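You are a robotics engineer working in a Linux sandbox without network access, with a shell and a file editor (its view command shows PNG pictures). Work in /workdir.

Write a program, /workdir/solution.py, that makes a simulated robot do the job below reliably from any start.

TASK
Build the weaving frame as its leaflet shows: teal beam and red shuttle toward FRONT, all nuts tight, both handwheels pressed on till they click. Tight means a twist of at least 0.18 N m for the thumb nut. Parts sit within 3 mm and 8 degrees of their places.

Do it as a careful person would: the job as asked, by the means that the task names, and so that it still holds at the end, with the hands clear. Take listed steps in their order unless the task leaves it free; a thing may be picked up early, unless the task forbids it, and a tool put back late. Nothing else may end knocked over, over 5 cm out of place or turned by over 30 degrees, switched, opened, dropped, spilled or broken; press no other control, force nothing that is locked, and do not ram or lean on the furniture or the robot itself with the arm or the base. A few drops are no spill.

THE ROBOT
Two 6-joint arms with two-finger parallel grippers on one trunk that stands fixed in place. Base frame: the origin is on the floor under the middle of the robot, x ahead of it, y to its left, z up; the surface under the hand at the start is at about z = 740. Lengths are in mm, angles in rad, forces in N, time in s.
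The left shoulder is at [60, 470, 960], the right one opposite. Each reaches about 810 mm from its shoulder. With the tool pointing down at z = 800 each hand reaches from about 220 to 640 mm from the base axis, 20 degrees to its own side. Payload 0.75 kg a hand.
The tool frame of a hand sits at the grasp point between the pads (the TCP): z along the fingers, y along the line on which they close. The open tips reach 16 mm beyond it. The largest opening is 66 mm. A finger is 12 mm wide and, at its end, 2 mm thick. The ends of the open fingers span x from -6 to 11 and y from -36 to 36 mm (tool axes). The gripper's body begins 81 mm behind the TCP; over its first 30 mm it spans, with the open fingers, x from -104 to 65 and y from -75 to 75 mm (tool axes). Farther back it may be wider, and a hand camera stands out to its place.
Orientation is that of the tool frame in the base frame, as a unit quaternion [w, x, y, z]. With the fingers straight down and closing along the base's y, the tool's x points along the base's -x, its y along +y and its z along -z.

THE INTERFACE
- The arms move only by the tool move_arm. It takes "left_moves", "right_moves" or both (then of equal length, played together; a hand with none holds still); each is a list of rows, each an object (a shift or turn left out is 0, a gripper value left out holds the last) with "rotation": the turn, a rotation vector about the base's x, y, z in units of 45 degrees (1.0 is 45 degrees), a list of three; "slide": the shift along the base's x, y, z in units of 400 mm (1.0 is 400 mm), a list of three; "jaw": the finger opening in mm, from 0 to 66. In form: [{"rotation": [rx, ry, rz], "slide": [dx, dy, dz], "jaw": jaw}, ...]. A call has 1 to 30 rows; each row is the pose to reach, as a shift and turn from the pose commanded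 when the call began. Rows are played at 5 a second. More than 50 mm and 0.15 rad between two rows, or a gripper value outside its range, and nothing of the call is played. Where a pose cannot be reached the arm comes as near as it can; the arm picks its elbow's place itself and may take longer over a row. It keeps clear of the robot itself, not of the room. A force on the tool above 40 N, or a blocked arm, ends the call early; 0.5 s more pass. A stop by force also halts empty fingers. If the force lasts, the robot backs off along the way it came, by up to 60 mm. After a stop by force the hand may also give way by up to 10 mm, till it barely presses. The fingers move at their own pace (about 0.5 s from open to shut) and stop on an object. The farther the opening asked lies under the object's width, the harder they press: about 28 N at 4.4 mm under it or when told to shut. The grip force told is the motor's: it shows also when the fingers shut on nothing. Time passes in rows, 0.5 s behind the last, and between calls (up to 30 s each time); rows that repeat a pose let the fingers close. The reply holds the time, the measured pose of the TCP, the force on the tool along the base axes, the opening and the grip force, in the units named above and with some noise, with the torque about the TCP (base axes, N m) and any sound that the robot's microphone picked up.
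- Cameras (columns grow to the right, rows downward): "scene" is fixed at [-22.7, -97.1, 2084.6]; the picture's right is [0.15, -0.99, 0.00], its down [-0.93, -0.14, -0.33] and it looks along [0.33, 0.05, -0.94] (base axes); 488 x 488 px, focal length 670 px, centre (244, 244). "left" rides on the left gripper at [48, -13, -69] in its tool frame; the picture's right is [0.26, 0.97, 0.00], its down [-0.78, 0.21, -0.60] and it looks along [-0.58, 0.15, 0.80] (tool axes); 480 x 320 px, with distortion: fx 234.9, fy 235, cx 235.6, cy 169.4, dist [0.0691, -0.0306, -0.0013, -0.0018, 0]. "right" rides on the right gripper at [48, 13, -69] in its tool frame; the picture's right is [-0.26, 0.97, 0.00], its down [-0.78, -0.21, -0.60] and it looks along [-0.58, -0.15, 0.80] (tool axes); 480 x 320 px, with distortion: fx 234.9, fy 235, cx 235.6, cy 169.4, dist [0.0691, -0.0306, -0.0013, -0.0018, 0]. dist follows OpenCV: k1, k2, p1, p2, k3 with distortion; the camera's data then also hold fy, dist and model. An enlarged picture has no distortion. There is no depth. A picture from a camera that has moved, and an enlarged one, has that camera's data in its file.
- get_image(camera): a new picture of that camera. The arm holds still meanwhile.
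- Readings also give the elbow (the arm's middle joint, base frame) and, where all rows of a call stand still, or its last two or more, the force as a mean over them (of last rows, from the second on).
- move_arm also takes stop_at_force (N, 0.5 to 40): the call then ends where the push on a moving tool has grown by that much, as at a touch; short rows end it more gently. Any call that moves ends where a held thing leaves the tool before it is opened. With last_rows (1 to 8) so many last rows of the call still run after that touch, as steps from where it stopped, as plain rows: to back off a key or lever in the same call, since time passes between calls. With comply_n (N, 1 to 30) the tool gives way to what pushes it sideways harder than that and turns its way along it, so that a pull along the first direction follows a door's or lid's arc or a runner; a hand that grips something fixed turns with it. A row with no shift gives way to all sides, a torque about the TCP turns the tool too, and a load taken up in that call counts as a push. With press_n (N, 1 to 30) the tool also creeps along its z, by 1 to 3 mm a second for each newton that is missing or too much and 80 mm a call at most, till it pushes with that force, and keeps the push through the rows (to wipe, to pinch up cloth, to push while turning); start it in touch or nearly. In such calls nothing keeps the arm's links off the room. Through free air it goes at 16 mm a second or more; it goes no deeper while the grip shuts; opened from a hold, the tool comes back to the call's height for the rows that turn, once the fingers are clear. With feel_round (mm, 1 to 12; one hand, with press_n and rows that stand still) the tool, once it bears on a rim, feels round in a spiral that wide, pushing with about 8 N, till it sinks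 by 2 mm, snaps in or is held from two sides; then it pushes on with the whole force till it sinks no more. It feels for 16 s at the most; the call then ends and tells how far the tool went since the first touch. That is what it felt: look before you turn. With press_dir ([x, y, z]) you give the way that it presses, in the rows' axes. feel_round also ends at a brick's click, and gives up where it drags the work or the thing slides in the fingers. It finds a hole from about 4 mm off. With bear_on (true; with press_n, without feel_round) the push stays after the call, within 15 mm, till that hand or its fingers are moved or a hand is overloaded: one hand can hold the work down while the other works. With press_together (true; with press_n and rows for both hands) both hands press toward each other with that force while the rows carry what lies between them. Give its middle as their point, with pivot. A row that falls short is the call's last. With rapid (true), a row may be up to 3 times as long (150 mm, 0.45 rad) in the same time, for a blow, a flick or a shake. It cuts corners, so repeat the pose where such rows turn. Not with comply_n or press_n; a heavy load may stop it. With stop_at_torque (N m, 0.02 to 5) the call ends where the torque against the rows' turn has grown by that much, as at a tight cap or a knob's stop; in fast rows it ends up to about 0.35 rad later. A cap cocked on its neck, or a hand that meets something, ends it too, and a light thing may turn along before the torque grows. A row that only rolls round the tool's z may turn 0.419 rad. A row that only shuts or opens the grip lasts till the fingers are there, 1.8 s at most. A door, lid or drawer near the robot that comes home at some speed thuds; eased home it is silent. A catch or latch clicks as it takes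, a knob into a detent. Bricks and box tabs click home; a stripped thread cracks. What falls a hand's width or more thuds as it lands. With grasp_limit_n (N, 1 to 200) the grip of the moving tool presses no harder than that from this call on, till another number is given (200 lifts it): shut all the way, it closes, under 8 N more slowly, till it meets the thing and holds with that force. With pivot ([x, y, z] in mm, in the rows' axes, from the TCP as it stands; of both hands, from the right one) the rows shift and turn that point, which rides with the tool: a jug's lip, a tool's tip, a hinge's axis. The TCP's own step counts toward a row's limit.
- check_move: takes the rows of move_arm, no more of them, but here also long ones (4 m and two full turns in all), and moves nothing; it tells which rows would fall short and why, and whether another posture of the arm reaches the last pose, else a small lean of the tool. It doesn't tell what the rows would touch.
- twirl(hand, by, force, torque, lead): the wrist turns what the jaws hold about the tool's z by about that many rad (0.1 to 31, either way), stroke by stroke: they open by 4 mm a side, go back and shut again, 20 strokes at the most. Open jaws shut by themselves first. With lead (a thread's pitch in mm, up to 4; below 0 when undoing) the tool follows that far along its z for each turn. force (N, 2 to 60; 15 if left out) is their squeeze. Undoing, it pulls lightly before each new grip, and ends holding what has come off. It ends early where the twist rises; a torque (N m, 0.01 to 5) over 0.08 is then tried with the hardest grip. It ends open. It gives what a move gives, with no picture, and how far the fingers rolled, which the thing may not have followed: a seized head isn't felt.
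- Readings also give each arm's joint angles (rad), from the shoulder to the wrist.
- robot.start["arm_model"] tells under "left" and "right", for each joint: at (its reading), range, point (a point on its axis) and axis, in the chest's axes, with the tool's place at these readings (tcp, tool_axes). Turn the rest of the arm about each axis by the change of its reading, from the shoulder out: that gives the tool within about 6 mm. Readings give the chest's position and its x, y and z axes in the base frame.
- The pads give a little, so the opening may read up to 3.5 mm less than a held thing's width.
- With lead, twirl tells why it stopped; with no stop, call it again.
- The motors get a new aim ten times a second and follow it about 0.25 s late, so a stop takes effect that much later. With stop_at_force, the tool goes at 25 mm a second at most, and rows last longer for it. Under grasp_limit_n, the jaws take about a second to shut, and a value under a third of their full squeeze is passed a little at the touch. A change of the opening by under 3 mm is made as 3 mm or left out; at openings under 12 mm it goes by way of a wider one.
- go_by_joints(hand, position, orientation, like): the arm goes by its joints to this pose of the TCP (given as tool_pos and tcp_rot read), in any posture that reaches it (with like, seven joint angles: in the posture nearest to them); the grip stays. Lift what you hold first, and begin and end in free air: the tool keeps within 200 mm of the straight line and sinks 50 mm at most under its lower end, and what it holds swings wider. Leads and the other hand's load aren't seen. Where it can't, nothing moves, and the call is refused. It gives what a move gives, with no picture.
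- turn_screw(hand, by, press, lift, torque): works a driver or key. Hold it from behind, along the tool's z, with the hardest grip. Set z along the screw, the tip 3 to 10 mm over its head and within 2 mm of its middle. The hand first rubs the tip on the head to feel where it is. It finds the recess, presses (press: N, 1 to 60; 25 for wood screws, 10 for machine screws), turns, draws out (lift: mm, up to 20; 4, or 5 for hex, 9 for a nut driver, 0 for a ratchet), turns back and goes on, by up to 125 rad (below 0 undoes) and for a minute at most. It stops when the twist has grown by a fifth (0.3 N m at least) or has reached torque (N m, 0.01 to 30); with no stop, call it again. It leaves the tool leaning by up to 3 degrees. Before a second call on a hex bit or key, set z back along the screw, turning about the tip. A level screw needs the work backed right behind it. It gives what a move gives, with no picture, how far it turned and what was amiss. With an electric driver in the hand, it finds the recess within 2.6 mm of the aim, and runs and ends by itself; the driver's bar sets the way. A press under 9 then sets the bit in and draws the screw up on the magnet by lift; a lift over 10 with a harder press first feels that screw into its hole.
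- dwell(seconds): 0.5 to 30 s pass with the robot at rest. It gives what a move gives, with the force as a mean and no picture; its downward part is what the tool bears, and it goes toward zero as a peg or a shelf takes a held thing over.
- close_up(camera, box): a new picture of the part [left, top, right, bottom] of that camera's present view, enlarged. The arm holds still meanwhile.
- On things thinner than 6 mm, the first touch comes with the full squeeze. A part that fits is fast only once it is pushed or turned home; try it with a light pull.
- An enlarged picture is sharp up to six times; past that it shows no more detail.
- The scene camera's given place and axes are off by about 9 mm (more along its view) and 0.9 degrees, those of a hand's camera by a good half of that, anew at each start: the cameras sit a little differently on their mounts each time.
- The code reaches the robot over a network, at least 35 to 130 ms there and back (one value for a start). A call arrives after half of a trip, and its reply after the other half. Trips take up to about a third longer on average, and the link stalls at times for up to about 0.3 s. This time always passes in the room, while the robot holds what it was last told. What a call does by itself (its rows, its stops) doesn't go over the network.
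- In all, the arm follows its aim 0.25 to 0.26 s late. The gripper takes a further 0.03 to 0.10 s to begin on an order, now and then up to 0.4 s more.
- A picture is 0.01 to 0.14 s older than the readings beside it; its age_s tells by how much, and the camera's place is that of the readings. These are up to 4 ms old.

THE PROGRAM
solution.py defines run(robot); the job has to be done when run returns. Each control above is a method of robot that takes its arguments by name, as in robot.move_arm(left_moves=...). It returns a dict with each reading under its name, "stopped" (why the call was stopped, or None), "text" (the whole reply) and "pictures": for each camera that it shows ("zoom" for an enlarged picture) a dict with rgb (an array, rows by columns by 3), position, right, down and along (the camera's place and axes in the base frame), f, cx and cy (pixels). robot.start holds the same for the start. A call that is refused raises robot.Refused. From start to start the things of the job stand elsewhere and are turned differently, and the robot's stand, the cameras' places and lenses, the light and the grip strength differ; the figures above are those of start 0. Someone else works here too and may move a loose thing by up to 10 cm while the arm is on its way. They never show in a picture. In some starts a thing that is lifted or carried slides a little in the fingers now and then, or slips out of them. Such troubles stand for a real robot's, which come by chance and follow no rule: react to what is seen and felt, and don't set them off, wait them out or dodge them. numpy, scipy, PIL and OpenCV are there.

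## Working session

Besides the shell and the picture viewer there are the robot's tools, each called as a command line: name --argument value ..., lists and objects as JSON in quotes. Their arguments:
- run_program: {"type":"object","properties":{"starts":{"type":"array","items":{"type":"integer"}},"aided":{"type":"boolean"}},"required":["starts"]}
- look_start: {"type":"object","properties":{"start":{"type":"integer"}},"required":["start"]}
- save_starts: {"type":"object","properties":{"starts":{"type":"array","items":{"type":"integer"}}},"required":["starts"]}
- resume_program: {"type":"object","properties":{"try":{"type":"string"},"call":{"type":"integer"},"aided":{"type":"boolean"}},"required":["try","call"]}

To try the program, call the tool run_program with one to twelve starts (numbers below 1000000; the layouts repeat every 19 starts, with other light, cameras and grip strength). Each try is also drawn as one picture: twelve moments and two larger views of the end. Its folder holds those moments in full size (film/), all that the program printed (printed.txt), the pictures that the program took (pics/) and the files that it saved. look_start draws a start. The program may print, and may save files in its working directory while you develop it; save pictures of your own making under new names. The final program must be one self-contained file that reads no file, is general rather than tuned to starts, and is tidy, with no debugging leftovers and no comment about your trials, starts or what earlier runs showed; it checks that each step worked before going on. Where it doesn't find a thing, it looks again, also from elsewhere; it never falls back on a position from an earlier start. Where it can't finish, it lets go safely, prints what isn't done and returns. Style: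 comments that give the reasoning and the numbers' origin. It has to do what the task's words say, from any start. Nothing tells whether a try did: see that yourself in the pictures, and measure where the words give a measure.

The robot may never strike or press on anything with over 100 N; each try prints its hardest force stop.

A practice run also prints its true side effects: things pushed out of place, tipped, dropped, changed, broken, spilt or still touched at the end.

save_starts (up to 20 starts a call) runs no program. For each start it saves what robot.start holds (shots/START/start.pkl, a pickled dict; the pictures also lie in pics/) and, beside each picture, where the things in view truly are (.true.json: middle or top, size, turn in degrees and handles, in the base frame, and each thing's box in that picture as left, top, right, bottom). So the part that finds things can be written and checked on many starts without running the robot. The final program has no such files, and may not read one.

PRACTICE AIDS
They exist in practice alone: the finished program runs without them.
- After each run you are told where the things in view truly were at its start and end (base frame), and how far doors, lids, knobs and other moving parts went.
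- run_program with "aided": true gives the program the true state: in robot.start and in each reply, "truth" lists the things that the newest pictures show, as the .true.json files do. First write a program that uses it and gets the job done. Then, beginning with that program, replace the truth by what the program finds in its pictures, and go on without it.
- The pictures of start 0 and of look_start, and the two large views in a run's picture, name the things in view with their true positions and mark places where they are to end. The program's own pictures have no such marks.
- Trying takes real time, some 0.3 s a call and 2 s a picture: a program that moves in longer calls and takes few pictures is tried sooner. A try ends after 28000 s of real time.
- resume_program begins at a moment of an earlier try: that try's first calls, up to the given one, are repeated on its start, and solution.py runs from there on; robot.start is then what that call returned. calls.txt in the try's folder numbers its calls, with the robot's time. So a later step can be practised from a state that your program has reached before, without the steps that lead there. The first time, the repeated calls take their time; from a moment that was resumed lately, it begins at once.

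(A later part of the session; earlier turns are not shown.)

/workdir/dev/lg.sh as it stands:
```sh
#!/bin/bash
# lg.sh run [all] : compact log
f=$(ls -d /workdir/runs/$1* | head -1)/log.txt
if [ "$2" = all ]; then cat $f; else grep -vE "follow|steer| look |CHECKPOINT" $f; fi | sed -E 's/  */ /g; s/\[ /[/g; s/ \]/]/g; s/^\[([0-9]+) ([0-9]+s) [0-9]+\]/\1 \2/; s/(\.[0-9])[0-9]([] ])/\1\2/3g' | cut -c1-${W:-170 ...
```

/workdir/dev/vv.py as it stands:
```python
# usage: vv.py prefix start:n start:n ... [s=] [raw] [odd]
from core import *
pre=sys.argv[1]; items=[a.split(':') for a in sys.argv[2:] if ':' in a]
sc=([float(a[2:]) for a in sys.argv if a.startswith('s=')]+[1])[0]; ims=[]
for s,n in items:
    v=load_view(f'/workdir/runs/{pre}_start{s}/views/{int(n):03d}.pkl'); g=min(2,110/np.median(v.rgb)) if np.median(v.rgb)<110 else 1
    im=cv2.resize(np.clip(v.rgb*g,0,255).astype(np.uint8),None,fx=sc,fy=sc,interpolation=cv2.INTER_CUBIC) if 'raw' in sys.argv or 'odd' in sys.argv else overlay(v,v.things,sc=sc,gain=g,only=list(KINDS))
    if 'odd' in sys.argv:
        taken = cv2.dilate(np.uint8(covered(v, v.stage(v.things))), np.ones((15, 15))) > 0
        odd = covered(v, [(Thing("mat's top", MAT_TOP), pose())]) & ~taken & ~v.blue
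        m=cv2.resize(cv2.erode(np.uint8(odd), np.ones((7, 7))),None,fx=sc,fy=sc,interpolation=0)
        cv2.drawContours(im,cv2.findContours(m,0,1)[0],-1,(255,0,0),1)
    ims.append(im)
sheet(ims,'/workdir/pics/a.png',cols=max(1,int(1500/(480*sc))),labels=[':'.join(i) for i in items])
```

```bash
cd /workdir/dev; W=190 ./lg.sh 062_start92 | sed -n 466,625p; grep -n "^\[9[5-9][0-9] .*#\|^\[10[0-9][0-9] .*#" ../runs/062_start92/log.txt | cut -c1-120 | head -30
```

```text
947 1470s MOVE heddle right 3.01 to [0. 0.] lean [0. -0.71 -0.7]
950 1477s measure heddle 1 tries 5 0.66 [0.11 0.6 -0.5 -0.9 -7.2 3.9]
950 1477s odd 0.0
954 1481s reached [-0.35 -0.11 0.2]
955 1482s gripped 7.0 8
957 1484s measure heddle 1 tries 0 0.83 [0.18 -0.4 0.2 -3.9 0.9 -1.0]
958 1489s lagging [5.76 -2.39 1.6 2.9 1.3 -16.2] [1. 0.8 1. 0.5 0.7 2.2]
959 1491s watch 371 [3.23]
963 1499s measure base 15 tries 0 0.92 [0.22 0.2 0.1 0.3 0.1 -0.1]
963 1499s measure base 15 tries 0 0.76 [0.41 -0.6 0.0 0.0 0.2 1.5]
963 1499s measure heddle 1 tries 0 0.79 [0.13 -0.3 0.8 10.8 4.9 -5.7]
963 1499s peck 0 height 49.9 True [6.52 -1.53 -49.9 -3.4 -2.5 -10.1]
964 1501s lagging [-5.19 1.19 -0.7 -0.6 3.1 10.2] [0.9 0.8 0.9 0.5 0.7 2.2]
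977 1513s lowered 24.05 of 29.5 owed 2.59 [1.6 2.8 -24.0 9.8 -31.1 0.7] [-2.8 -5.8 0.0]
979 1513s measure base 15 tries 0 0.92 [-0.49 0.6 0.1 0.2 0.1 -1.1]
979 1513s measure base 15 tries 0 0.83 [0.41 -0.7 0.1 0.2 0.4 0.7]
979 1513s measure heddle 1 tries 2 0.73 [0.19 -0.2 0.1 2.9 5.1 -5.7]
979 1513s peck 1 height 23.73 False [1.77 2.6 -23.7 10.1 -30.5 -0.7]
991 1524s lowered 4.32 of 0.0 owed 11.3 [-0.34 -1.4 -4.3 -2.7 -2.0 0.5] [0.6 -1.2 5.4]
992 1527s slid [0.36 4.99 -0.0] [1.0 5.2 -0.5] [0.4 -0.5 5.8]
1001 1535s lowered 3.84 of 0 owed 11.45 [-0.3 -0.0 -3.8 1.8 0.2 -0.1] [-2.1 -2.9 3.7]
1002 1540s slid [-0.78 -10.9 0.02] [-1.0 -11.6 -0.3] [1.0 0.9 0.2]
1013 1550s lowered 3.63 of 0 owed 14.23 [-0.3 -0.5 -3.6 -1.1 2.8 -0.2] [-3.0 -6.6 4.3]
1014 1556s slid [1.01 14.14 -0.0] [1.6 15.3 0.1] [0.0 -1.4 5.7]
1022 1563s lowered 3.79 of 0 owed 11.3 [-0.55 -0.8 -3.7 -1.2 6.2 1.2] [-1.1 -2.9 6.5]
1024 1573s slid [-1.47 -20.48 0.0] [-0.8 -16.4 7.9] [2.3 7.1 0.9]
1035 1582s lowered 10.98 of 0 owed 14.92 [-0.3 -0.9 -10.9 0. 3.3 -0.2] [-1.1 -2.6 3.7]
1036 1588s rubbed [1.4] [0.86 1.09 -1.9] [0.9 -0.9 0. 0.0] [3.7 6.1 1.2]
1037 1593s rubbed [2.8] [0.32 -0.18 -2.1] [1.9 -1.9 0. -0.] [4.0 6.5 -1.5]
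1038 1599s rubbed [4.2] [-0.27 -2.43 -4.3] [2.9 -2.9 0. -0.0] [3.8 6.1 -1.4]
1050 1609s lowered 10.24 of 0.0 owed 17.13 [-0.6 -0.5 -10.2 48.8 40.3 -3.5] [-0.1 -1.4 4.8]
1051 1614s rubbed [1.4] [0.5 0.75 -3.02] [0.9 -0.9 0. 0.0] [4.5 6.6 -0.6]
1061 1623s lowered 6.42 of 0.0 owed 11.8 [-0.44 -0.3 -6.4 57.1 51.4 1.2] [0.2 -0.2 3.3]
1062 1626s slid [0.36 4.99 -0.0] [0.7 3.1 -3.0] [-1.8 -6.0 6.2]
1070 1632s lowered 3.6 of 0 owed 11.36 [-0.28 -1.6 -3.6 -6.1 2.9 -2.8] [-1.7 -2.5 3.4]
1071 1637s slid [-0.7 -9.8 0.02] [-0.38 -6.1 3.2] [4.5 8.1 0.0]
1085 1649s lowered 6.02 of 0 owed 17.99 [-0.7 -0.7 -6.0 -2.6 4.1 -0.9] [0.9 1.2 3.8]
1086 1654s slid [0.73 10.18 -0.0] [0.6 8.2 -2.8] [-0.9 -5.6 6.0]
1094 1661s lowered 3.45 of 0 owed 11.14 [-0.3 -1.5 -3.4 -6.0 1.7 2.9] [-2.6 -6.0 5.5]
1096 1670s slid [-1.27 -17.72 0.0] [-0.6 -13.5 6.4] [3.5 6.2 1.8]
1110 1682s lowered 9.69 of 0 owed 16.55 [-0.5 -1.0 -9.6 1.6 5.3 0.7] [1.2 3.3 3.7]
1111 1687s rubbed [1.4] [0.52 0.54 -1.5] [0.9 -0.9 0. 0.0] [3.4 6.3 1.0]
1112 1693s rubbed [2.8] [0.28 -0.49 -1.4] [1.9 -1.9 0. -0.] [6.2 10.8 -1.1]
1113 1698s rubbed [4.2] [-0.84 -0.12 -2.5] [2.9 -2.9 0. -0.0] [5.9 10.0 -1.7]
1116 1699s measure base 15 tries 0 0.89 [-0.35 -1.2 0.0 0.2 0.0 -14.9]
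1116 1699s measure base 15 tries 0 0.8 [0.46 -1.17 -0.0 0.1 0.3 -0.0]
1116 1699s measure heddle 1 tries 12 0.44 [4.38 10.7 2.1 192.6 -64.6 58.1]
1116 1699s peck 2 height 9.52 False [-7.87 -9.4 -9.5 -98.4 138.5 37.2]
1117 1703s lagging [0.78 6.81 33.7 59.6 -23.8 -3.0] [1.0 0.8 0.9 0.2 0.7 2.6]
1126 1712s lowered 29.89 of 29.5 owed 1.85 [0.7 0.1 -29.8 7.9 0.0 1.2] [-4.5 -5.4 -0.1]
1128 1712s measure base 15 tries 0 0.93 [-0.52 1.0 -0.0 0.1 -0.0 -2.5]
1128 1712s measure base 15 tries 0 0.79 [0.43 -0.6 0.0 0.1 0.3 -0.2]
1128 1712s measure heddle 1 tries 8 0.59 [1.1 12.58 -0.0 228.5 -20.5 -21.6]
1128 1712s peck 3 height 29.73 True [2.83 -13.2 -29.7 -224.7 -13.9 56.4]
1128 1712s TROUBLE the heddle has turned too far in the fingers 
1132 1724s lagging [-1.01 -3. -5.48 -4.5 -7.7 -1.7] [0.7 -0.6 2.1 0.0 1.5 0.7]
1135 1730s frame 0.98 [-0.16 0.7 0.3 4.8 2.4 -3.3]
1135 1730s measure base 15 tries 0 0.97 [0.02 -0.1 0.1 0.1 0.3 1.9]
1135 1730s PLAN [(-72, -6, 2)] [] 9.33
1137 1736s measure base 15 tries 0 0.63 [-0.04 -0.7 -0.0 0.1 -0. 1.4]
1137 1736s odd 0.0
1142 1742s reached [0.1 -0.41 0.23]
1143 1742s drag 0 [-1.42 -9.16 8.3] [0.8 -0.7 2.5] -0.0 19.4
1144 1744s drag 0 [-1.52 -9.12 2.9] [-2.8 5.4 4.7] -0.2 19.4
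1145 1744s drag 0 [-1.49 -9.08 -6.0] [-4.6 9.8 3.0] -0.2 19.4
1146 1746s drag 0 [-1.61 -9.06 -12.8] [-6.5 16.1 5.1] -0.2 19.6
1147 1746s drag 1 [-2.46 -7.93 1.4] [-4.1 12.6 1.3] -0.0 19.4
1148 1748s drag 2 [-0.75 -8.92 9.6] [-3.8 9.2 -1.0] 0.0 19.4
1149 1749s drag 2 [-0.45 -6.76 3.4] [-4.1 12.7 2.2] 0.0 19.6
1150 1750s drag 3 [-0.66 -11.75 11.3] [-6.3 17.0 4.8] -0.0 19.6
1151 1751s drag 5 [-0.51 -12.98 19.7] [-3.4 9.8 -0.8] 0.0 19.4
1152 1752s drag 6 [-1.41 -13.05 18.7] [-4.5 14.8 2.6] -0.0 19.6
1153 1753s drag 7 [0.41 -9.47 8.9] [-3.4 11.4 -1.0] 0.0 19.4
1154 1754s drag 7 [-0.44 -5.78 4.4] [-6.1 15.8 2.7] -0.1 19.6
1155 1755s drag 8 [-0.87 -5.85 11.6] [-4.3 11.9 0.9] 0.0 19.4
1156 1756s drag 9 [-1.31 -14.15 11.4] [-5.6 14.2 4.2] -0.1 19.4
1157 1757s drag 10 [0.64 -8.06 0.6] [-4.7 10.8 0.0] 0.0 19.4
1158 1758s drag 11 [-0.62 -12.24 13.6] [-4.5 12.8 1.6] -0.0 19.4
1159 1759s drag 12 [0.42 -9.55 12.7] [-4.8 12.1 -1.2] 0.1 19.4
1160 1760s drag 13 [1.14 -1.21 4.2] [-4.3 12.1 -0.6] 0.0 19.4
1161 1761s dragged [-1.45 1.23 -4.2]
1164 1764s measure base 15 tries 8 0.61 [0.79 0.2 0.0 0.1 0.0 10.4]
1166 1767s frame 0.82 [0.06 0.5 -0.6 4.0 -4.1 1.7]
1166 1767s measure base 15 tries 0 0.81 [-0.29 -0.1 -0.0 0.1 -0.1 -1.2]
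1166 1767s measured [-0.89 1.76 6.8]
1166 1767s MOVE heddle right 2.12 to [0. 0.] lean [0. 0.26 -0.9]
1168 1777s watch 189 [3.]
1172 1787s measure base 15 tries 0 0.86 [0.01 0.0 -0.0 0.0 -0. -0.9]
1172 1787s measure base 15 tries 0 0.78 [0.26 0.0 0.1 0.1 0.6 1.9]
1172 1787s measure heddle 1 tries 6 0.63 [0.06 -0.9 -0.3 0.7 2.7 -7.6]
1172 1787s peck 0 height 51.31 True [0.48 -2.5 -51.3 2.5 4. -7.0]
1181 1796s lowered 28.82 of 29.5 owed 0 [0.2 -0.06 -28.8 -5.1 -11.3 0.5] [-0.9 1.0 1.7]
1183 1796s measure base 15 tries 0 0.84 [-0.33 0.0 -0.0 0.0 -0.0 -1.1]
1183 1796s measure base 15 tries 0 0.78 [0.3 -0.33 0.2 0.1 0.7 2.1]
1183 1796s measure heddle 1 tries 7 0.63 [-0.19 -0.0 0.1 3.0 3.2 -8.5]
1183 1796s peck 1 height 28.57 False [0.17 -0.8 -28.5 -6.9 -10.7 0.2]
1185 1798s lowered 21.88 of 22.5 owed 0 [1.09 2.1 -21.8 6.7 -15.7 -0.2] [-2.3 -2.0 0.7]
1187 1798s measure base 15 tries 0 0.83 [-0.39 0.3 -0.0 0.0 -0.0 -1.8]
1187 1798s measure base 15 tries 0 0.79 [0.44 -0.5 0.1 0.1 0.8 2.1]
1187 1798s measure heddle 1 tries 6 0.63 [-0.2 -0.07 0.2 4.1 3.8 -10.5]
1187 1798s peck 2 height 21.77 False [0.99 1.4 -21.7 6.1 -14.9 -1.8]
1197 1808s lowered 3.45 of 0.0 owed 7.86 [-1.2 1. -3.4 -7.9 -6.9 6.0] [-2.5 -6.1 8.9]
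1198 1811s slid [-0.23 4.99 0.] [-0.6 5.2 0.4] [-1.4 -2.2 2.8]
1207 1818s lowered 3.74 of 0 owed 11.83 [-0.3 -1.1 -3.7 -1.1 5.8 -0.2] [-1.6 -1.3 4.1]
1208 1824s slid [0.53 -11.74 -0.0] [0.5 -12.2 -0.2] [-0.4 3.2 -0.7]
1217 1832s lowered 3.35 of 0 owed 11.88 [-0.6 -0.7 -3.3 -0.1 5.5 0.9] [-1.2 -2.2 5.9]
1218 1838s slid [-0.59 13.11 0.0] [-0.5 11.7 0.1] [-2.9 -4.6 4.6]
1229 1847s lowered 2.95 of 0 owed 12.58 [0.0 -0.5 -2.9 0.4 5.8 -4.6] [-1.9 -0.9 3.3]
1231 1856s slid [0.85 -18.85 -0.0] [0.0 -11.2 6.8] [3.5 7.9 1.5]
1244 1868s lowered 0.35 of 0 owed 9.15 [-0.3 -0.7 -0.3 -1.3 -4.5 2.0] [-1.8 -1.8 1.0]
1247 1870s measure base 15 tries 0 0.84 [-0.4 0.62 -0.0 0.0 -0.3 -2.2]
1247 1870s SEATED? heddle [[0.3, 0.15, 0.24, 0.25, 0.27, 0.26, 0.82, 0.22]]
1250 1881s measure base 15 tries 0 0.72 [0.67 0.0 -0.0 -0.1 -0.1 -1.7]
1250 1881s SEATED? heddle [[0.24, 0.15, 0.25, 0.26, 0.26, 0.27, 0.81, 0.19], [0.24, 0.2, 0.24, 0.22, 0.24, 0.25, 0.68, 0.22]]
1252 1884s frame 0.83 [-0.31 -0.4 -0.3 -12.7 5.3 4.8]
1252 1884s measure base 15 tries 0 0.88 [0.03 0.3 -0.0 -0.1 0.2 -3.1]
1256 1898s measure base 15 tries 0 0.74 [-0.42 -0.0 0.0 0. -0.1 -1.2]
1256 1898s SEATED? heddle [[0.27, 0.16, 0.19, 0.25, 0.27, 0.25, 0.81, 0.23], [0.24, 0.19, 0.25, 0.22, 0.23, 0.24, 0.69, 0.22], [0.33, 0.2, 0.18, 0.2, 0.25, 0.22, 0.82, 0.2]]
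1258 1906s measure base 15 tries 0 0.76 [0.56 0.2 -0.1 -0.0 0.4 -2.4]
1258 1906s SEATED? heddle [[0.26, 0.16, 0.23, 0.24, 0.27, 0.27, 0.81, 0.21], [0.24, 0.2, 0.26, 0.22, 0.24, 0.26, 0.68, 0.22], [0.33, 0.2, 0.17, 0.2, 0.24, 0.22, 0.81, 0.1], [0.29, 0.23, 0.25
1258 1906s TROUBLE the heddle does not sit in its place 
1264 1920s frame 0.88 [-0.52 0.0 0.5 -0.0 1.7 1.7]
1264 1920s measure base 15 tries 0 0.96 [0.08 -0.0 0.1 0. 0.1 0.8]
1266 1922s measure heddle 1 tries 5 0.66 [1.96 0.1 0.2 -7.1 -13.5 -5.0]
1266 1922s MOVE heddle left 2.25 to [0. 0.] lean [0. -0.26 -0.9]
1268 1929s measure heddle 1 tries 9 0.57 [-0.49 0.7 0.3 -5.0 7.0 11.2]
1268 1929s odd 0.0
1272 1933s reached [-0.32 0.08 0.4]
1273 1934s gripped 7.0 8
1275 1936s measure heddle 1 tries 1 0.75 [-0.58 -0.8 -1.1 -17.0 -0.2 5.8]
1276 1938s watch 277 [2.82]
1279 1941s measure base 15 tries 0 0.76 [-0.23 -0.0 -0.0 -0.0 0.0 -1.9]
1279 1941s measure base 15 tries 0 0.93 [0.61 -0.0 0.0 -0.0 0.4 1.9]
1279 1941s measure heddle 1 tries 7 0.62 [0.05 -1.8 0.9 -24.3 -0.5 0.9]
1279 1941s peck 0 height 54.55 False [-0.44 0.9 -54.5 19.1 8.6 6.1]
1290 1952s lowered 29.08 of 29.5 owed 2.92 [0.7 0.4 -29.0 6.0 -10.2 -1.1] [-3.1 2.5 1.5]
1292 1952s measure base 15 tries 0 0.77 [-0.65 -0.0 -0.0 -0. -0.0 -2.4]
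1292 1952s measure base 15 tries 0 0.94 [0.64 -0. 0.0 -0.0 0.5 2.9]
1292 1952s measure heddle 1 tries 8 0.59 [-0. -0.25 1.1 7.7 1.4 4.8]
1292 1952s peck 1 height 28.89 False [1.56 0.8 -28.8 4.4 -9.4 -2.0]
1296 1956s lowered 21.98 of 22.5 owed 0 [-0.37 -1.7 -21.9 -8.3 -6.2 1.7] [-0.8 3.0 -0.0]
1298 1956s measure base 15 tries 0 0.77 [-0.85 -0.0 -0.0 0.0 -0.0 -2.7]
1298 1956s measure base 15 tries 0 0.96 [0.88 -0.0 0.1 -0.0 0.5 3.1]
1298 1956s measure heddle 1 tries 6 0.63 [0.05 -1.1 1.2 2.5 1.9 8.5]
1298 1956s peck 2 height 22.99 False [0.51 -0.1 -22.9 -11.7 -7.6 -6.8]
1309 1967s lowered 1.98 of 0.0 owed 6.06 [-0.6 1.1 -1.9 1.4 -4. -1.8] [-1.0 1.6 8.8]
1310 1970s slid [-0.21 5. -0.] [-0.04 5.4 -0.1] [2.6 -4.1 0.2]
1321 1979s lowered 2.28 of 0 owed 12.12 [-0.1 -0.1 -2.2 -3.9 4.8 0.2] [-1.4 -0.2 3.4]
1322 1985s slid [0.55 -12.88 0.] [0.5 -10.3 -1.2] [-2.9 5.0 5.4]
1328 1990s lowered 0.5 of 0 owed 5.2 [-0.13 -0.09 -0.5 0.2 0.5 -1.3] [-1.3 4.1 5.5]
1331 1994s measure base 15 tries 0 0.8 [-0.81 0.12 -0.0 -0.0 -0.0 -1.3]
1331 1994s SEATED? heddle [[0.77, 0.29, 0.28, 0.2, 0.43, 0.52, 0.23, 0.2]]
1331 1994s MOVE shuttle right 3.45 to [-30. 0.] lean [0. -0.26 -0.9]
1334 2003s measure shuttle 1 tries 0 0.86 [0.02 -0.6 0.4 -8.7 -9.2 -0.5]
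1334 2003s odd 0.0
1338 2007s reached [0.49 0.53 0.1]
1339 2008s gripped 9.9 6
1341 2010s measure shuttle 1 tries 0 0.82 [0.1 0.44 -2.5 18.4 0.8 3.0]
1343 2021s watch 279 [3.08]
1346 2024s measure base 16 tries 0 0.79 [0.08 0.4 -0.0 0.0 0.0 2.0]
1177:[950 1477s 3925] #149 look right True [-0.4 -0.2 -0.   0.1 -1.8 -0.9] 2 0.62
1187:[957 1484s 3935] #150 look right True [-0.2  0.2 -0.3 -0.7  0.3  0.1] 1 0.59
1193:[962 1499s 3955] #151 look left True [ 0.6  0.2 -0.1 -0.8  2.9 -1.5] 2 0.59
1194:[963 1499s 3956] #152 look right True [ 0.1  0.2  0.1 -0.9  0.   0.6] 0 0.58
1214:[978 1513s 3981] #153 look left True [ 0.9  0.3 -0.2 -1.6  1.3 -1.4] 3 0.58
1215:[979 1513s 3982] #154 look right True [-0.  -0.   0.  -1.3 -0.  -0.1] 0 0.57
```

```bash
cd /workdir; cat src/b_things.py src/j_grasps.py
```

```text
# The kit's sizes were measured in close pictures. The mat's frame has its origin in the
# middle of the mat's top, with x away from the robot; the base's x points away from FRONT.
TABLE_Z, MAT_HALF, GRID_HALF = -9.0, np.array([169.0, 359.2]), np.array([160, 350])
BOARD, SIDE_HEIGHT, CAP_HEIGHT, NUT_HEIGHT, STUD_TOP = 16.0, 45.0, 12.0, 17.0, 82.0
STUD_X, STUD_Y = 95.0, 70.0
BEAM_X, STICK_X = 66.0, 30.0
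SLOTS = [(0.0, 4.5, 17.0), (STICK_X, 3.5, 33.0), (BEAM_X, 6.5, 25.0)]  # x, half width, floor


def base_shape():
    def ring(inset, z):
        return [(a * (115 - inset), b * (86 - inset), z)
                for a, b in ((-1, -1), (1, -1), (1, 1), (-1, 1))]

    solids = [Solid([ring(0, 0), ring(0, BOARD - 1.2), ring(0.3, BOARD - 0.5), ring(1, BOARD)],
                    "board"), box((-108.8, -95), both(25), (BOARD, BOARD + 0.1), "label")]
    for x, y in itertools.product(both(STUD_X), both(STUD_Y)):
        solids += [lathe(2, [(BOARD, 2.9), (69, 2.9)], "mirror", (x, y, 0), 12),
                   lathe(2, [(69, 3), (STUD_TOP - 1, 3), (STUD_TOP, 2.1)], "steel", (x, y, 0), 12)]
    return Shape(solids)


def side_shape():
    limits = sorted([(x * s + w * t, floor if t < 0 else SIDE_HEIGHT)
                     for x, w, floor in SLOTS for s in {1, 1 - 2 * (x > 0)} for t in (-1, 1)])
    limits = [(-110, SIDE_HEIGHT)] + limits + [(110, 0)]
    solids = [box(both(110), both(10), (0, SLOTS[0][2]), "wood")]
    solids += [box((a, b), both(10), (SLOTS[0][2], top), "wood")
               for (a, top), (b, _) in zip(limits, limits[1:]) if top > SLOTS[0][2]]
    return Shape(solids + [bore(x, SIDE_HEIGHT) for x in both(STUD_X)])


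def bore(x, height):
    """A hole shows as a dark disc on both faces."""
    return lathe(2, [(-0.03, 3.6), (height + 0.03, 3.6)], "hole", (x, 0, 0), 12)


def beam_shape(colour):
    return Shape([lathe(1, [(-50, 14.6), (50, 14.6)], colour),
                  lathe(1, [(-59, 14), (59, 14)], "wood"),
                  lathe(1, [(-93.5, 6), (81, 6)], "wood")])


def slat_shape(half, height, drop, material, *more):
    """The heddle and the sticks rest on their ends; the middle hangs between the sides."""
    return Shape([box(both(half), both(80), (0, height), material),
                  box(both(half), both(59), (-drop, 0), material), *more])


def cradle_solids(x, y):
    return [box((x + a, x + b), (y + c, y + d), (0, top), "wood") for a, b, c, d, top in (
        (-26, 26, 9, 15, 12), (-26, 26, -15, -9, 12), (20.6, 26, -9, 9, 12), (-26, -20.6, -9, 9, 12),
        (-20.6, 20.6, -9, 9, 3))]


def mat_shape():
    """The mat with the holders that are fixed on it."""
    solids = [box(both(MAT_HALF[0]), both(MAT_HALF[1]), (TABLE_Z, 0), "mat"),
              box((-65, 155), (277, 283), (0, 8), "wood"),
              box((-65, 155), (324, 338), (0, 8), "wood")]
    solids += cradle_solids(-134, -150) + cradle_solids(-134, -220)
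    solids += [box((-92, 167), (y - 7, y + 7), (0, 24), "wood") for y in (-177, -315)]
    return Shape(solids)


SHAPES = {
    "base": base_shape(),
    "side": side_shape(),
    "teal beam": beam_shape("teal"),
    "cream beam": beam_shape("cream"),
    "cap": Shape([box((-13, 43), both(10), (0, CAP_HEIGHT), "walnut"),
                  box((23.5, 34.5), both(9), (-6, 0), "tongue"), bore(0, CAP_HEIGHT)]),
    "nut": Shape([lathe(2, [(4, 12.75), (15.8, 12.75)], "mirror"),
                  lathe(2, [(4.1, 11.8), (NUT_HEIGHT, 11.8)], "brass"),
                  lathe(2, [(0, 8), (4, 8)], "mirror", n=12),
                  lathe(2, [(-0.03, 3.2), (1, 3.2)], "hole", n=12)]),
    "wheel": Shape([lathe(1, [(-8, 18.4), (-6.5, 19.75), (6.5, 19.75), (8, 18.4)], "black", n=32),
                    lathe(1, [(0, 6.5), (8.03, 6.5)], "hole"),
                    lathe(1, [(-8.1, 8), (0, 8)], "brass")]),
    "heddle": slat_shape(4, 76, 6, "wood", box(both(4.02), both(60), (8, 64), "mirror")),
    "shed stick": slat_shape(3, 23.5, 8, "walnut"),
    "shuttle": slat_shape(3, 23.5, 8, "wood", box(both(5.2), both(52.5), (-1, 18), "red")),
    "mat": mat_shape(),
    "table": Shape([box((-205, 420), (-420, 560), (-40, TABLE_Z), "table")]),
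}

# The fingers, measured in the hands' own pictures: x along the tip, y outward from the
# gripping face, z along the tool. Their faces toe in by 0.1 rad, so they hold by the tips.
FINGER_TIP = 16.0
FINGER = [[(-1.56, 0, FINGER_TIP), (8.41, 0, FINGER_TIP), (8.41, 1.88, FINGER_TIP),
           (-1.56, 1.88, FINGER_TIP)],
          [(-17.85, 4.55, -30), (17.57, 4.55, -30), (17.57, 22.3, -30), (-17.85, 22.3, -30)]]
KNUCKLE = [FINGER[1], [(-25, 6, -45), (29.5, 6, -45), (29.5, 29, -45), (-25, 29, -45)],
           [(-25, 6, -56), (29.5, 6, -56), (29.5, 29, -56), (-25, 29, -56)]]


def fingers_shape(opening):
    return Shape([Solid((np.array(rings) + (0, opening / 2, 0)) * (1, side, 1), "finger")
                  for rings in (FINGER, KNUCKLE) for side in (-1, 1)])

# ======================================================================================
# The ways to hold each part, and which of them an arm can use at a given place.
# ======================================================================================

PINCH = np.array([3.4, 0.0, 13.0])  # between the fingertips, 3 mm short of their ends
HOVER = 45.0  # so far off a grasp, the fingers are clear of the part
ALL_ROUND = range(-165, 181, 15)
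ASLANT = (-55, -45, -30, -15, 0, 15, 30, 45, 55)
# How far each finger opens beyond the part, the margin that it then keeps from other things,
# and the cost of that. Costs count in about a half of what it takes to move a part once.
PLAYS = [(9.0, 3.5, 0.0), (6.0, 2.0, 0.3), (4.0, 2.0, 0.6), (3.0, 0.8, 1.2)]


def grasps_at(point, closing, width, leans, deeper=0.0, cost=0.0):
    """Tool poses that pinch a part at a point, leaning about the closing line by so many
    degrees, with the camera on either side. Round parts are taken deeper in the fingers."""
    for lean, flip in itertools.product(leans, (1, -1)):
        pointing = turn(closing * lean * DEG) @ (EY if closing[2] else -EZ)
        axes = np.c_[np.cross(flip * closing, pointing), flip * closing, pointing]
        yield pose(point - axes @ (PINCH - EZ * deeper), axes), width, cost


class Grasps:
    def __init__(self, name, axis, folds, *families):
        """The part looks the same after each of so many turns about the axis: its twins."""
        self.twins = np.array([spin(axis, 2 * np.pi * k / folds) for k in range(folds)])
        # The gripper's body must keep off the part itself, too.
        kept = [grasp for grasp in itertools.chain(*families) if all(
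            (carry(grasp[0], BODY_SKIN) @ s.normals.T - s.offsets).max(1).min() > 6
            for s in SHAPES[name].solids)]
        self.poses, self.widths, self.costs = (np.array(column) for column in zip(*kept))

    def nearest(self, tool, number):
        """The number and twin of the grasp that comes nearest to a tool pose in the part's
        frame. The present number stands unless another is clearly nearer."""
        pinches = (self.twins @ self.poses[:, None] @ pose(PINCH)).reshape(-1, 4, 4)
        off = np.linalg.norm(gap(pinches, tool @ pose(PINCH)) * (1, 1, 1, 60, 60, 60), axis=1)
        off = off.reshape(len(self.poses), -1)
        off[number] -= 4
        number, twin = np.unravel_index(off.argmin(), off.shape)
        return number, self.twins[twin]


def beam_grasps(name):
    return Grasps(name, EY, 36, *[grasps_at((0, y, 0), EX, 29, ASLANT[1:-1], 5, abs(y) / 60)
                                  for y in (-25, 0, 25)])


def slat_grasps(name, z, width):
    return Grasps(name, EZ, 2, *[grasps_at((0, y, z), EX, width, ASLANT, 0, abs(y) / 80)
                                 for y in (-40, -20, 0, 20, 40)])


# For turning, a nut lies along the wrist's last joint, in the middle of the pads: near their
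# edge it is squeezed out as the twist grows.
NUT_TWIRL = shift(3, 0, 21.5) @ DOWN
# A side is held by one of the posts between its slots.
POSTS = [(-46.5, 0.5), (-15.5, 0.0), (15.5, 0.0), (46.5, 0.5)]
GRASPS = {
    "side": Grasps("side", EZ, 2, *[grasps_at((x, 0, 33), EY, 20, ASLANT, 0, cost)
                                    for x, cost in POSTS]),
    "teal beam": beam_grasps("teal beam"),
    "cream beam": beam_grasps("cream beam"),
    # Held by its ends, a cap can be rolled upright; from its back, only if it is taken high.
    "cap": Grasps("cap", EZ, 1, grasps_at((14, 0, 6.5), EY, 20, ALL_ROUND),
                  grasps_at((15, 0, 6.5), EX, 56, ALL_ROUND, 0, 0.4),
                  grasps_at((15, 0, 3.5), EX, 56, (-142, -135, -128, 128, 135, 142), 0, 0.4),
                  grasps_at((8, 0, 6), EZ, 12, ALL_ROUND, 0, 0.4),
                  # At the end of the reach, the leaning fingers get at its nearer upper edge.
                  *[grasps_at((x, 0, 9), closing, width, (-46, -38, 38, 46), 0, 1.5)
                    for x, closing, width in ((4, EY, 20), (26, EY, 20), (15, EX, 56))]),
    "nut": Grasps("nut", EZ, 12, grasps_at((0, 0, 9), EY, 25.5, ALL_ROUND, 2.5),
                  [(NUT_TWIRL, 25.5, 0.0)]),
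    "wheel": Grasps("wheel", EY, 72, grasps_at((0, -1, -2), EX, 39.8, range(-90, 91, 15))),
    "heddle": slat_grasps("heddle", 70, 8),
    "shed stick": slat_grasps("shed stick", 21, 6),
    "shuttle": slat_grasps("shuttle", 22, 6),
}


def backed_off(tools, distance):
    """Tool poses moved off their grasps, as steeply upward as the fingers' faces allow."""
    closing, moved = tools[..., :3, 1], tools.copy()
    moved[..., :3, 3] += distance * unit(EZ - closing * closing[..., 2:])
    return moved


def strain(arm, tools):
    """The cost of these tool poses for the arm, regardless of what stands about. It grows
    with the tool's lean, the camera's, and toward the limits of the joints."""
    q = arm.model.joints(np.array([tools, backed_off(tools, HOVER)]))
    # A nearly stretched arm steers poorly; keeping the elbow bent costs only 8 mm of reach.
    spare = np.minimum(np.minimum(arm.spare(q[0]), arm.spare(q[1])), q[..., 2].min(0) - 0.6)
    steep = -tools[:, 2, 2]
    sight = -tools[:, 2, :3] @ unit(PINCH - arm.model.mount()[:3, 3])
    cost = 1.5 * (1 - steep) + 1.2 * (1 - sight) + 1.2 * np.clip(1 - spare / 0.25, 0, 1) ** 2
    return np.where(spare > 0.01, cost, np.inf)


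def squeeze(tools, width, heights):
    """The cost of fitting the hand in at these poses, and the opening to come in with."""
    cost, opening = np.full(len(tools), np.inf), np.zeros(len(tools))
    left = np.flatnonzero(heights.clear(tools, BODY_SKIN, 6.0))
    for play, margin, price in PLAYS:
        wide = min(width + 2 * play, WIDEST)
        fits = heights.clear(tools[left], finger_points(wide), margin)
        cost[left[fits]], opening[left[fits]] = price, wide
        left = left[~fits]
    return cost, opening


def bearable(arm, tools, heights):
    """The plan's margins are there to take up what a load lies off its intended grasp.
    Whether these true tool poses stay within them."""
    return (arm.reaches(tools) > -0.03) & heights.clear(tools, BODY_SKIN, 0.8)


def holds(arm, name, stances, heights, wanted=True):
    """The cost of holding a part at each stance, by each grasp, as each of its twins.
    Without an arm, only the hand is considered."""
    grasps = GRASPS[name]
    tools = np.array(stances)[:, None, None] @ (grasps.twins @ grasps.poses[:, None])
    # The tool leans by 57 degrees at the most, and its closing line by 33.
    able = (tools[..., 2, 2] < -0.55) & (np.abs(tools[..., 2, 1]) < 0.55)
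    able &= np.asarray(wanted)[..., None]
    cost = np.where(able, grasps.costs[:, None], np.inf)
    if arm is not None and able.any():
        cost[able] += strain(arm, tools[able])
    for width in set(grasps.widths):
        some = np.isfinite(cost) & (grasps.widths == width)[:, None]
        cost[some] += squeeze(tools[some], width, heights)[0]
    return cost


# ======================================================================================
# The leaflet's steps, and planning how a part gets to its seat.
# ======================================================================================

AXLE_Z = BOARD + SLOTS[2][2] + 6  # a beam's stubs, 12 mm thick, lie on the floors of their slots
SIDE_TOP = BOARD + SIDE_HEIGHT
WHEEL_Y = -89.0
APPROACH = 24.0  # a wheel starts so far short of its seat; its bore meets the stub at 12.5
CORNERS = list(itertools.product(both(STUD_X), both(STUD_Y)))
STEPS = [
    [("side", shift(0, y, BOARD)) for y in both(STUD_Y)],
    [("teal beam", shift(-BEAM_X, 0, AXLE_Z)), ("cream beam", shift(BEAM_X, 0, AXLE_Z))],
    [("cap", flat(x, y, SIDE_TOP, np.pi * (x > 0))) for x, y in CORNERS],
    [("nut", shift(x, y, SIDE_TOP + CAP_HEIGHT)) for x, y in CORNERS],
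    [("wheel", shift(x, WHEEL_Y, AXLE_Z)) for x in both(BEAM_X)],
    [("heddle", shift(z=BOARD + SLOTS[0][2]))],
    [("shuttle", shift(-STICK_X, 0, BOARD + SLOTS[1][2])),
     ("shed stick", shift(STICK_X, 0, BOARD + SLOTS[1][2]))],
]
# How far above their seats parts are planned to be let go. A nut slips on its stud's tip by
# some 2.5 mm before the thread takes. The sticks are put right down, but there a finger that
# opens leans on the heddle, which the plan would not allow.
LET_GO = {"shuttle": 7.0, "shed stick": 7.0, "nut": 6.5}
# How a part can be set down on the mat for a while, and at what cost.
PARKING = {
    "side": [(UPRIGHT, 0)],
    "cap": [(UPRIGHT, 0), (ON_SIDE, 0.3), (ON_OTHER_SIDE, 0.3), (UPSIDE_DOWN, 0.3)],
    "nut": [(UPRIGHT, 0), (ON_SIDE, 2)],
    "wheel": [(ON_SIDE, 0.5), (ON_OTHER_SIDE, 0.5)],
}
MOVE_COST = 2.0


class Seat:
    def __init__(self, step, name, T):
        self.step, self.name, self.T = step, name, T
        self.part, self.tried = None, False
        self.done = False  # a nut has to be tight as well

    @property
    def last_held(self):
        """The part's pose when the hand lets go, in the base's frame."""
        return shift(z=LET_GO.get(self.name, 0)) @ self.T

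    @property
    def grasps(self):
        """Which grasps will do: a nut is turned about the tool's own axis, and a wheel is
        pushed from behind."""
        poses = GRASPS[self.name].poses
        if self.name == "nut":
            return np.arange(len(poses)) == len(poses) - 1
        return (poses[:, 1, 2] > 0.2) | (self.name != "wheel")


class Move:
    """One arm takes a part by a grasp and sets it down at a goal: a seat or a parking place."""

    def __init__(self, cost, arm, part, number, twin, goal, seat):
        self.cost, self.arm, self.part, self.goal, self.seat = cost, arm, part, goal, seat
        grasps, self.number = GRASPS[part.name], number
        self.grasp, self.width = grasps.poses[number], grasps.widths[number]
        self.twin = grasps.twins[twin]


def parking_places(name, heights, base, rng, count):
    """Random free places on the mat and on the base's board, and what it costs to use each."""
    # Beams and slats can only go back to their holders; a wheel may, if a cradle is empty.
    places = [pose(place) for place in HOLDERS.get(name, ())
              if name != "wheel" or heights.under(np.array([place]), 1.0)[0] < 20]
    costs = [1.0 if name == "wheel" else 4.0] * len(places)
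    for (rest, cost), (ground, half, share) in itertools.product(PARKING.get(name, ()), (
            (pose(), MAT_HALF, 1.0), (base @ shift(z=BOARD), np.array([45, 45]), 0.3))):
        rest = rest @ pose(-SHAPES[name].middle)
        rest[2, 3] -= carry(rest, SHAPES[name].corners)[:, 2].min()
        poses = hinge(2, rng.uniform(-np.pi, np.pi, 12 * count))
        poses[:, :2, 3] = rng.uniform(-1, 1, (len(poses), 2)) * half
        poses = ground @ poses @ rest
        spots = SKINS[name] @ poses[:, :3, :3].swapaxes(1, 2) + poses[:, None, :3, 3]
        free = heights.under(spots, 12.0) < ground[2, 3] + 7.5
        free &= (np.abs(spots[..., :2]) < MAT_HALF - 8).all(2)
        chosen = poses[free.all(1)][:int(share * count / (1 + 2 * cost))]
        places += list(chosen)
        costs += [cost] * len(chosen)
    return places, np.array(costs, float)


def holds_as_it_lies(arm, part, stances, heights, wanted):
    """As holds, but a part that is in that hand counts as it truly lies there."""
    cost = holds(arm, part.name, stances, heights, wanted)
    if part.holder is arm:
        tools = (np.array(stances)[:, None] @ GRASPS[part.name].twins @ inverse(part.T)).reshape(-1, 4, 4)
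        cost[:, part.grasp][~bearable(arm, tools, heights).reshape(len(stances), -1)] = np.inf
    return cost


def plan_move(bench, part, seats, places=(), prices=()):
    """The first move on the cheapest way of a part to one of the seats, by way of these
    parking places if that helps. With no seats, the way ends at a parking place."""
    heights, name = bench.heights([part]), part.name
    stances = [bench.base.T @ seat.last_held for seat in seats] + list(places)
    numbers = np.arange(len(GRASPS[name].poses))
    taking, setting = [], []  # by arm, grasp and twin; by arm, stance and grasp
    for arm in bench.arms:
        cost = holds(arm, name, [part.world], heights, arm.load is None and part.holder is None)[0]
        if part.holder is arm:
            cost[part.grasp] = 0
        taking.append(cost + [[bench.grudges[part, arm, number]] for number in numbers])
        # A relay may go on by any grasp; otherwise only those count that can be had now.
        wanted = np.array([seat.grasps for seat in seats] + [numbers >= 0] * len(places))
        if not (len(seats) and len(places)):
            wanted &= np.isfinite(cost).any(1)
        cost = holds_as_it_lies(arm, part, stances, heights, wanted)
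        if name == "wheel" and seats:
            before = [bench.base.T @ shift(y=-APPROACH) @ seat.T for seat in seats]
            cost[:len(seats)] = np.maximum(
                cost[:len(seats)], holds_as_it_lies(arm, part, before, heights, wanted[:len(seats)]))
        setting.append(cost.min(2))
    taking, setting = np.array(taking), np.array(setting)
    for k, seat in enumerate(seats):
        setting[:, k] += [[bench.hindrance(arm, seat)] for arm in bench.arms]
    prices = np.r_[np.zeros(len(seats)), prices]
    to_go = np.where(np.arange(len(stances)) < (len(seats) or len(stances)), 0, np.inf)
    for _ in range(4):
        onward = (setting + (to_go + prices)[:, None]).min(1) + MOVE_COST
        to_go = np.minimum(to_go, (setting + onward[:, None]).min((0, 2)))
    arriving = setting + (to_go + prices)[:, None] + MOVE_COST
    total = taking + arriving.min(1)[..., None]
    a, number, twin = np.unravel_index(total.argmin(), total.shape)
    k = arriving[a, :, number].argmin()
    return Move(total.min(), bench.arms[a], part, number, twin, stances[k],
                seats[k] if k < len(seats) else None)
```

```bash
cd /workdir/dev; python vv.py 062 92:149 92:150 92:151 92:153 s=1.5; cat /tmp/dryA.txt
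```

```text
(no output)
```

View /workdir/pics/a.png

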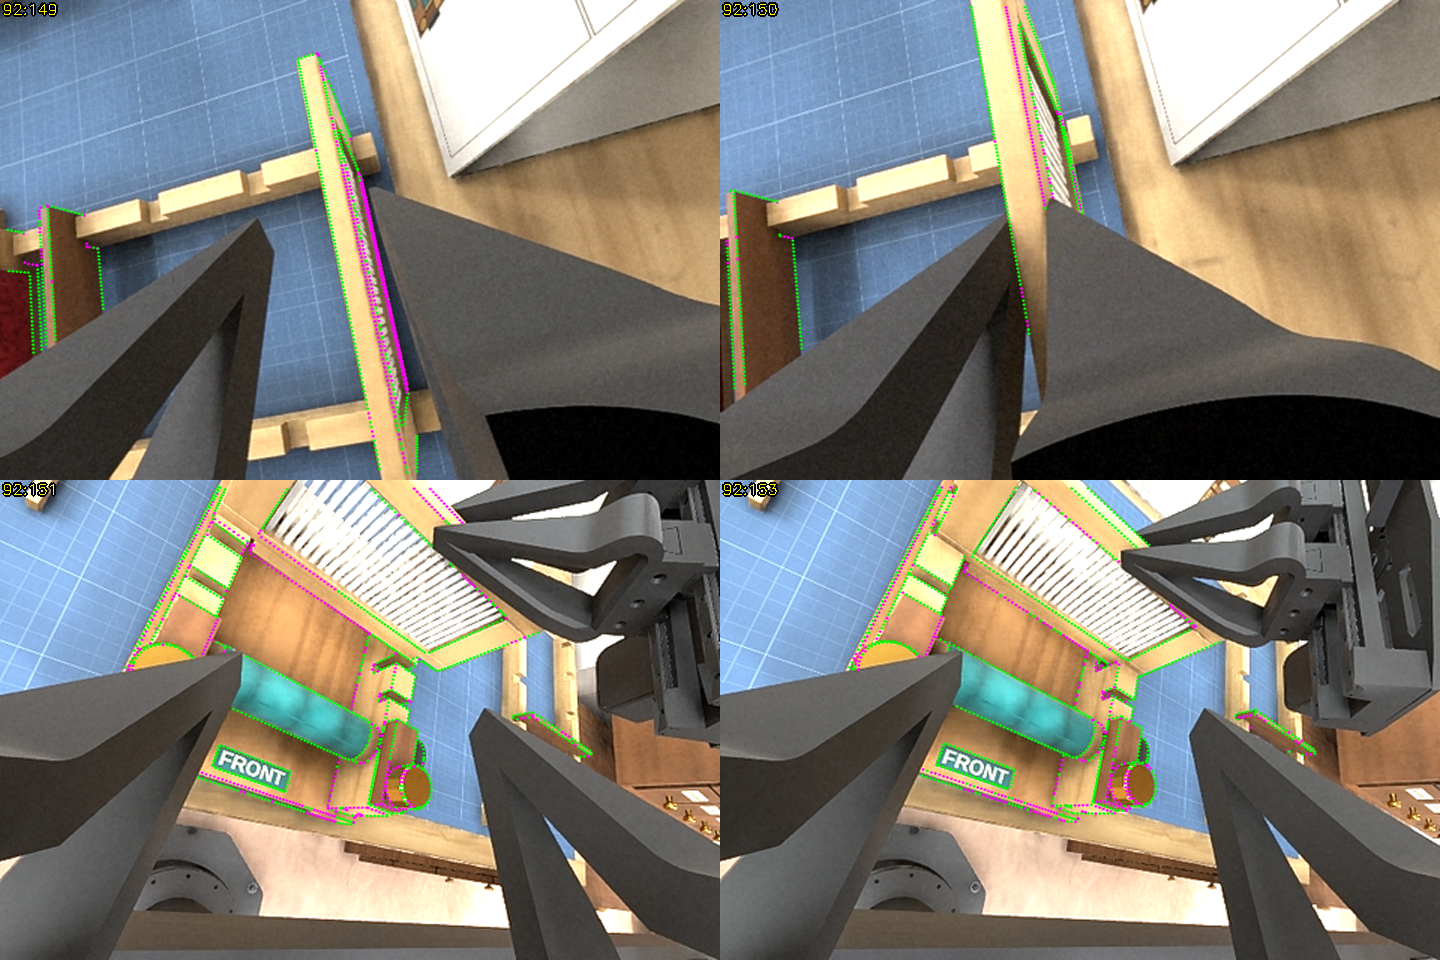

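```bash
cd /workdir/dev; grep -n "^\[1[12][0-9][0-9] .*#" ../runs/062_start92/log.txt | cut -c1-60 | head -30; python vv.py 062 92:153 92:155 92:156 92:157 92:163 92:167 s=1.5 raw; cat /tmp/dryA.txt
```

```text
1353:[1115 1699s 4670] #155 look left True [ 0.5  0.5 -0.3 -
1354:[1116 1699s 4671] #156 look right True [0.3 0.  0.2 0.2
1370:[1127 1712s 4708] #157 look left True [ 0.6  0.3 -0.  -
1371:[1128 1712s 4709] #158 look right True [ 0.2 -0.2  0.3 
1382:[1135 1730s 4736] #159 look left True [ 0.6  0.1  0.  -
1388:[1137 1736s 4746] #160 look left True [ 0.3 -0.  -0.1 -
1417:[1164 1764s 4859] #161 look left True [ 0.2  0.3  0.1 -
1420:[1166 1767s 4865] #162 look left True [-0.2  0.1  0.1  
1430:[1171 1787s 4894] #163 look left True [-0.2  0.2 -0.4 -
1431:[1172 1787s 4894] #164 look right True [-0.2  0.6  0.3 
1446:[1182 1796s 4913] #165 look left True [ 0.1  0.1 -0.2 -
1447:[1183 1796s 4914] #166 look right True [-0.1  0.2  0.1 
1455:[1186 1798s 4925] #167 look left True [ 0.1 -0.  -0.2 -
1456:[1187 1798s 4926] #168 look right True [-0.2  0.1 -0.  
1519:[1247 1870s 5170] #169 look left True [ 0.1  0.1 -0.  -
1524:[1250 1881s 5182] #170 look left True [-0.3  0.4 -0.3 -
1528:[1252 1884s 5185] #171 look left True [ 0.   0.3 -0.3  
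1533:[1256 1898s 5198] #172 look right True [-0.6  0.  -0.3 
1537:[1258 1906s 5205] #173 look right True [-0.4  0.4 -0.1 
1544:[1264 1920s 5218] #174 look left True [ 0.   0.1  0.3 -
1548:[1266 1922s 5221] #175 look left True [ 0.1  0.3  0.3 -
1553:[1268 1929s 5227] #176 look left True [ 0.3  0.  -0.2  
1563:[1275 1936s 5238] #177 look left True [ 0.4 -0.1 -0.3  
1568:[1278 1941s 5247] #178 look right False [0. 0. 0. 0. 0.
1569:[1279 1941s 5248] #179 look left True [ 0.3  0.1 -0.   
1586:[1291 1952s 5265] #180 look right False [0. 0. 0. 0. 0.
1587:[1292 1952s 5265] #181 look left True [ 0.1  0.1 -0.3  
1597:[1297 1956s 5281] #182 look right True [-0.   0.6  0.2 
1598:[1298 1956s 5282] #183 look left True [ 0.3  0.1 -0.3  
PLAN [(11, -31, -15)] [] 26.43
PLAN [(-32, 57, -54), (-64, 60, -76), (-76, 130, -84)] ['nut', 'nut', 'nut'] 28.73
PLAN [(-32, 57, -54), (-72, 63, -82), (-77, 124, -89)] ['nut', 'nut'] 31.01
PLAN [(11, 91, -45), (-61, 92, -77), (-82, 122, -91)] ['nut'] 33.44
PLAN [(-32, 57, -54), (-56, 126, -88), (-86, 125, -90)] [] 32.36
PLAN [(-56, 126, -88), (-86, 125, -90)] [] 31.36
PLAN [(-86, 125, -90)] [] 33.49
062_start89 rsi D Ps rsi rte rcr lca Pn Pn Pn rca D lca D D Pc Pc Pc rca lnu rnu rnu Pn lnu rwh(2.2) rwh(3.7) rhe rsh rsh 0 [23s]
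PLAN [(24, 39, -28), (-49, 60, -64), (-46, 129, -61)] ['nut', 'nut', 'nut'] 23.83
PLAN [(-3, 45, -39), (-58, 72, -72), (-50, 128, -64)] ['nut', 'nut'] 25.22
PLAN [(0, 37, -34), (-50, 108, -75), (-47, 129, -61)] ['nut'] 28.0
PLAN [(-3, 45, -39), (-69, 84, -81), (-62, 106, -76), (-50, 122, -61)] [] 29.73
PLAN [(-36, 125, -35)] [] 9.5
PLAN [(-36, -10, -25)] [] 6.88
062_start91 lsi lsi rte Pn Pn Pn D rcr lca lca lca lca lnu lnu D lnu lnu rwh(0.1) rwh(1.2) D rhe rsh rsh 0 [17s]
```

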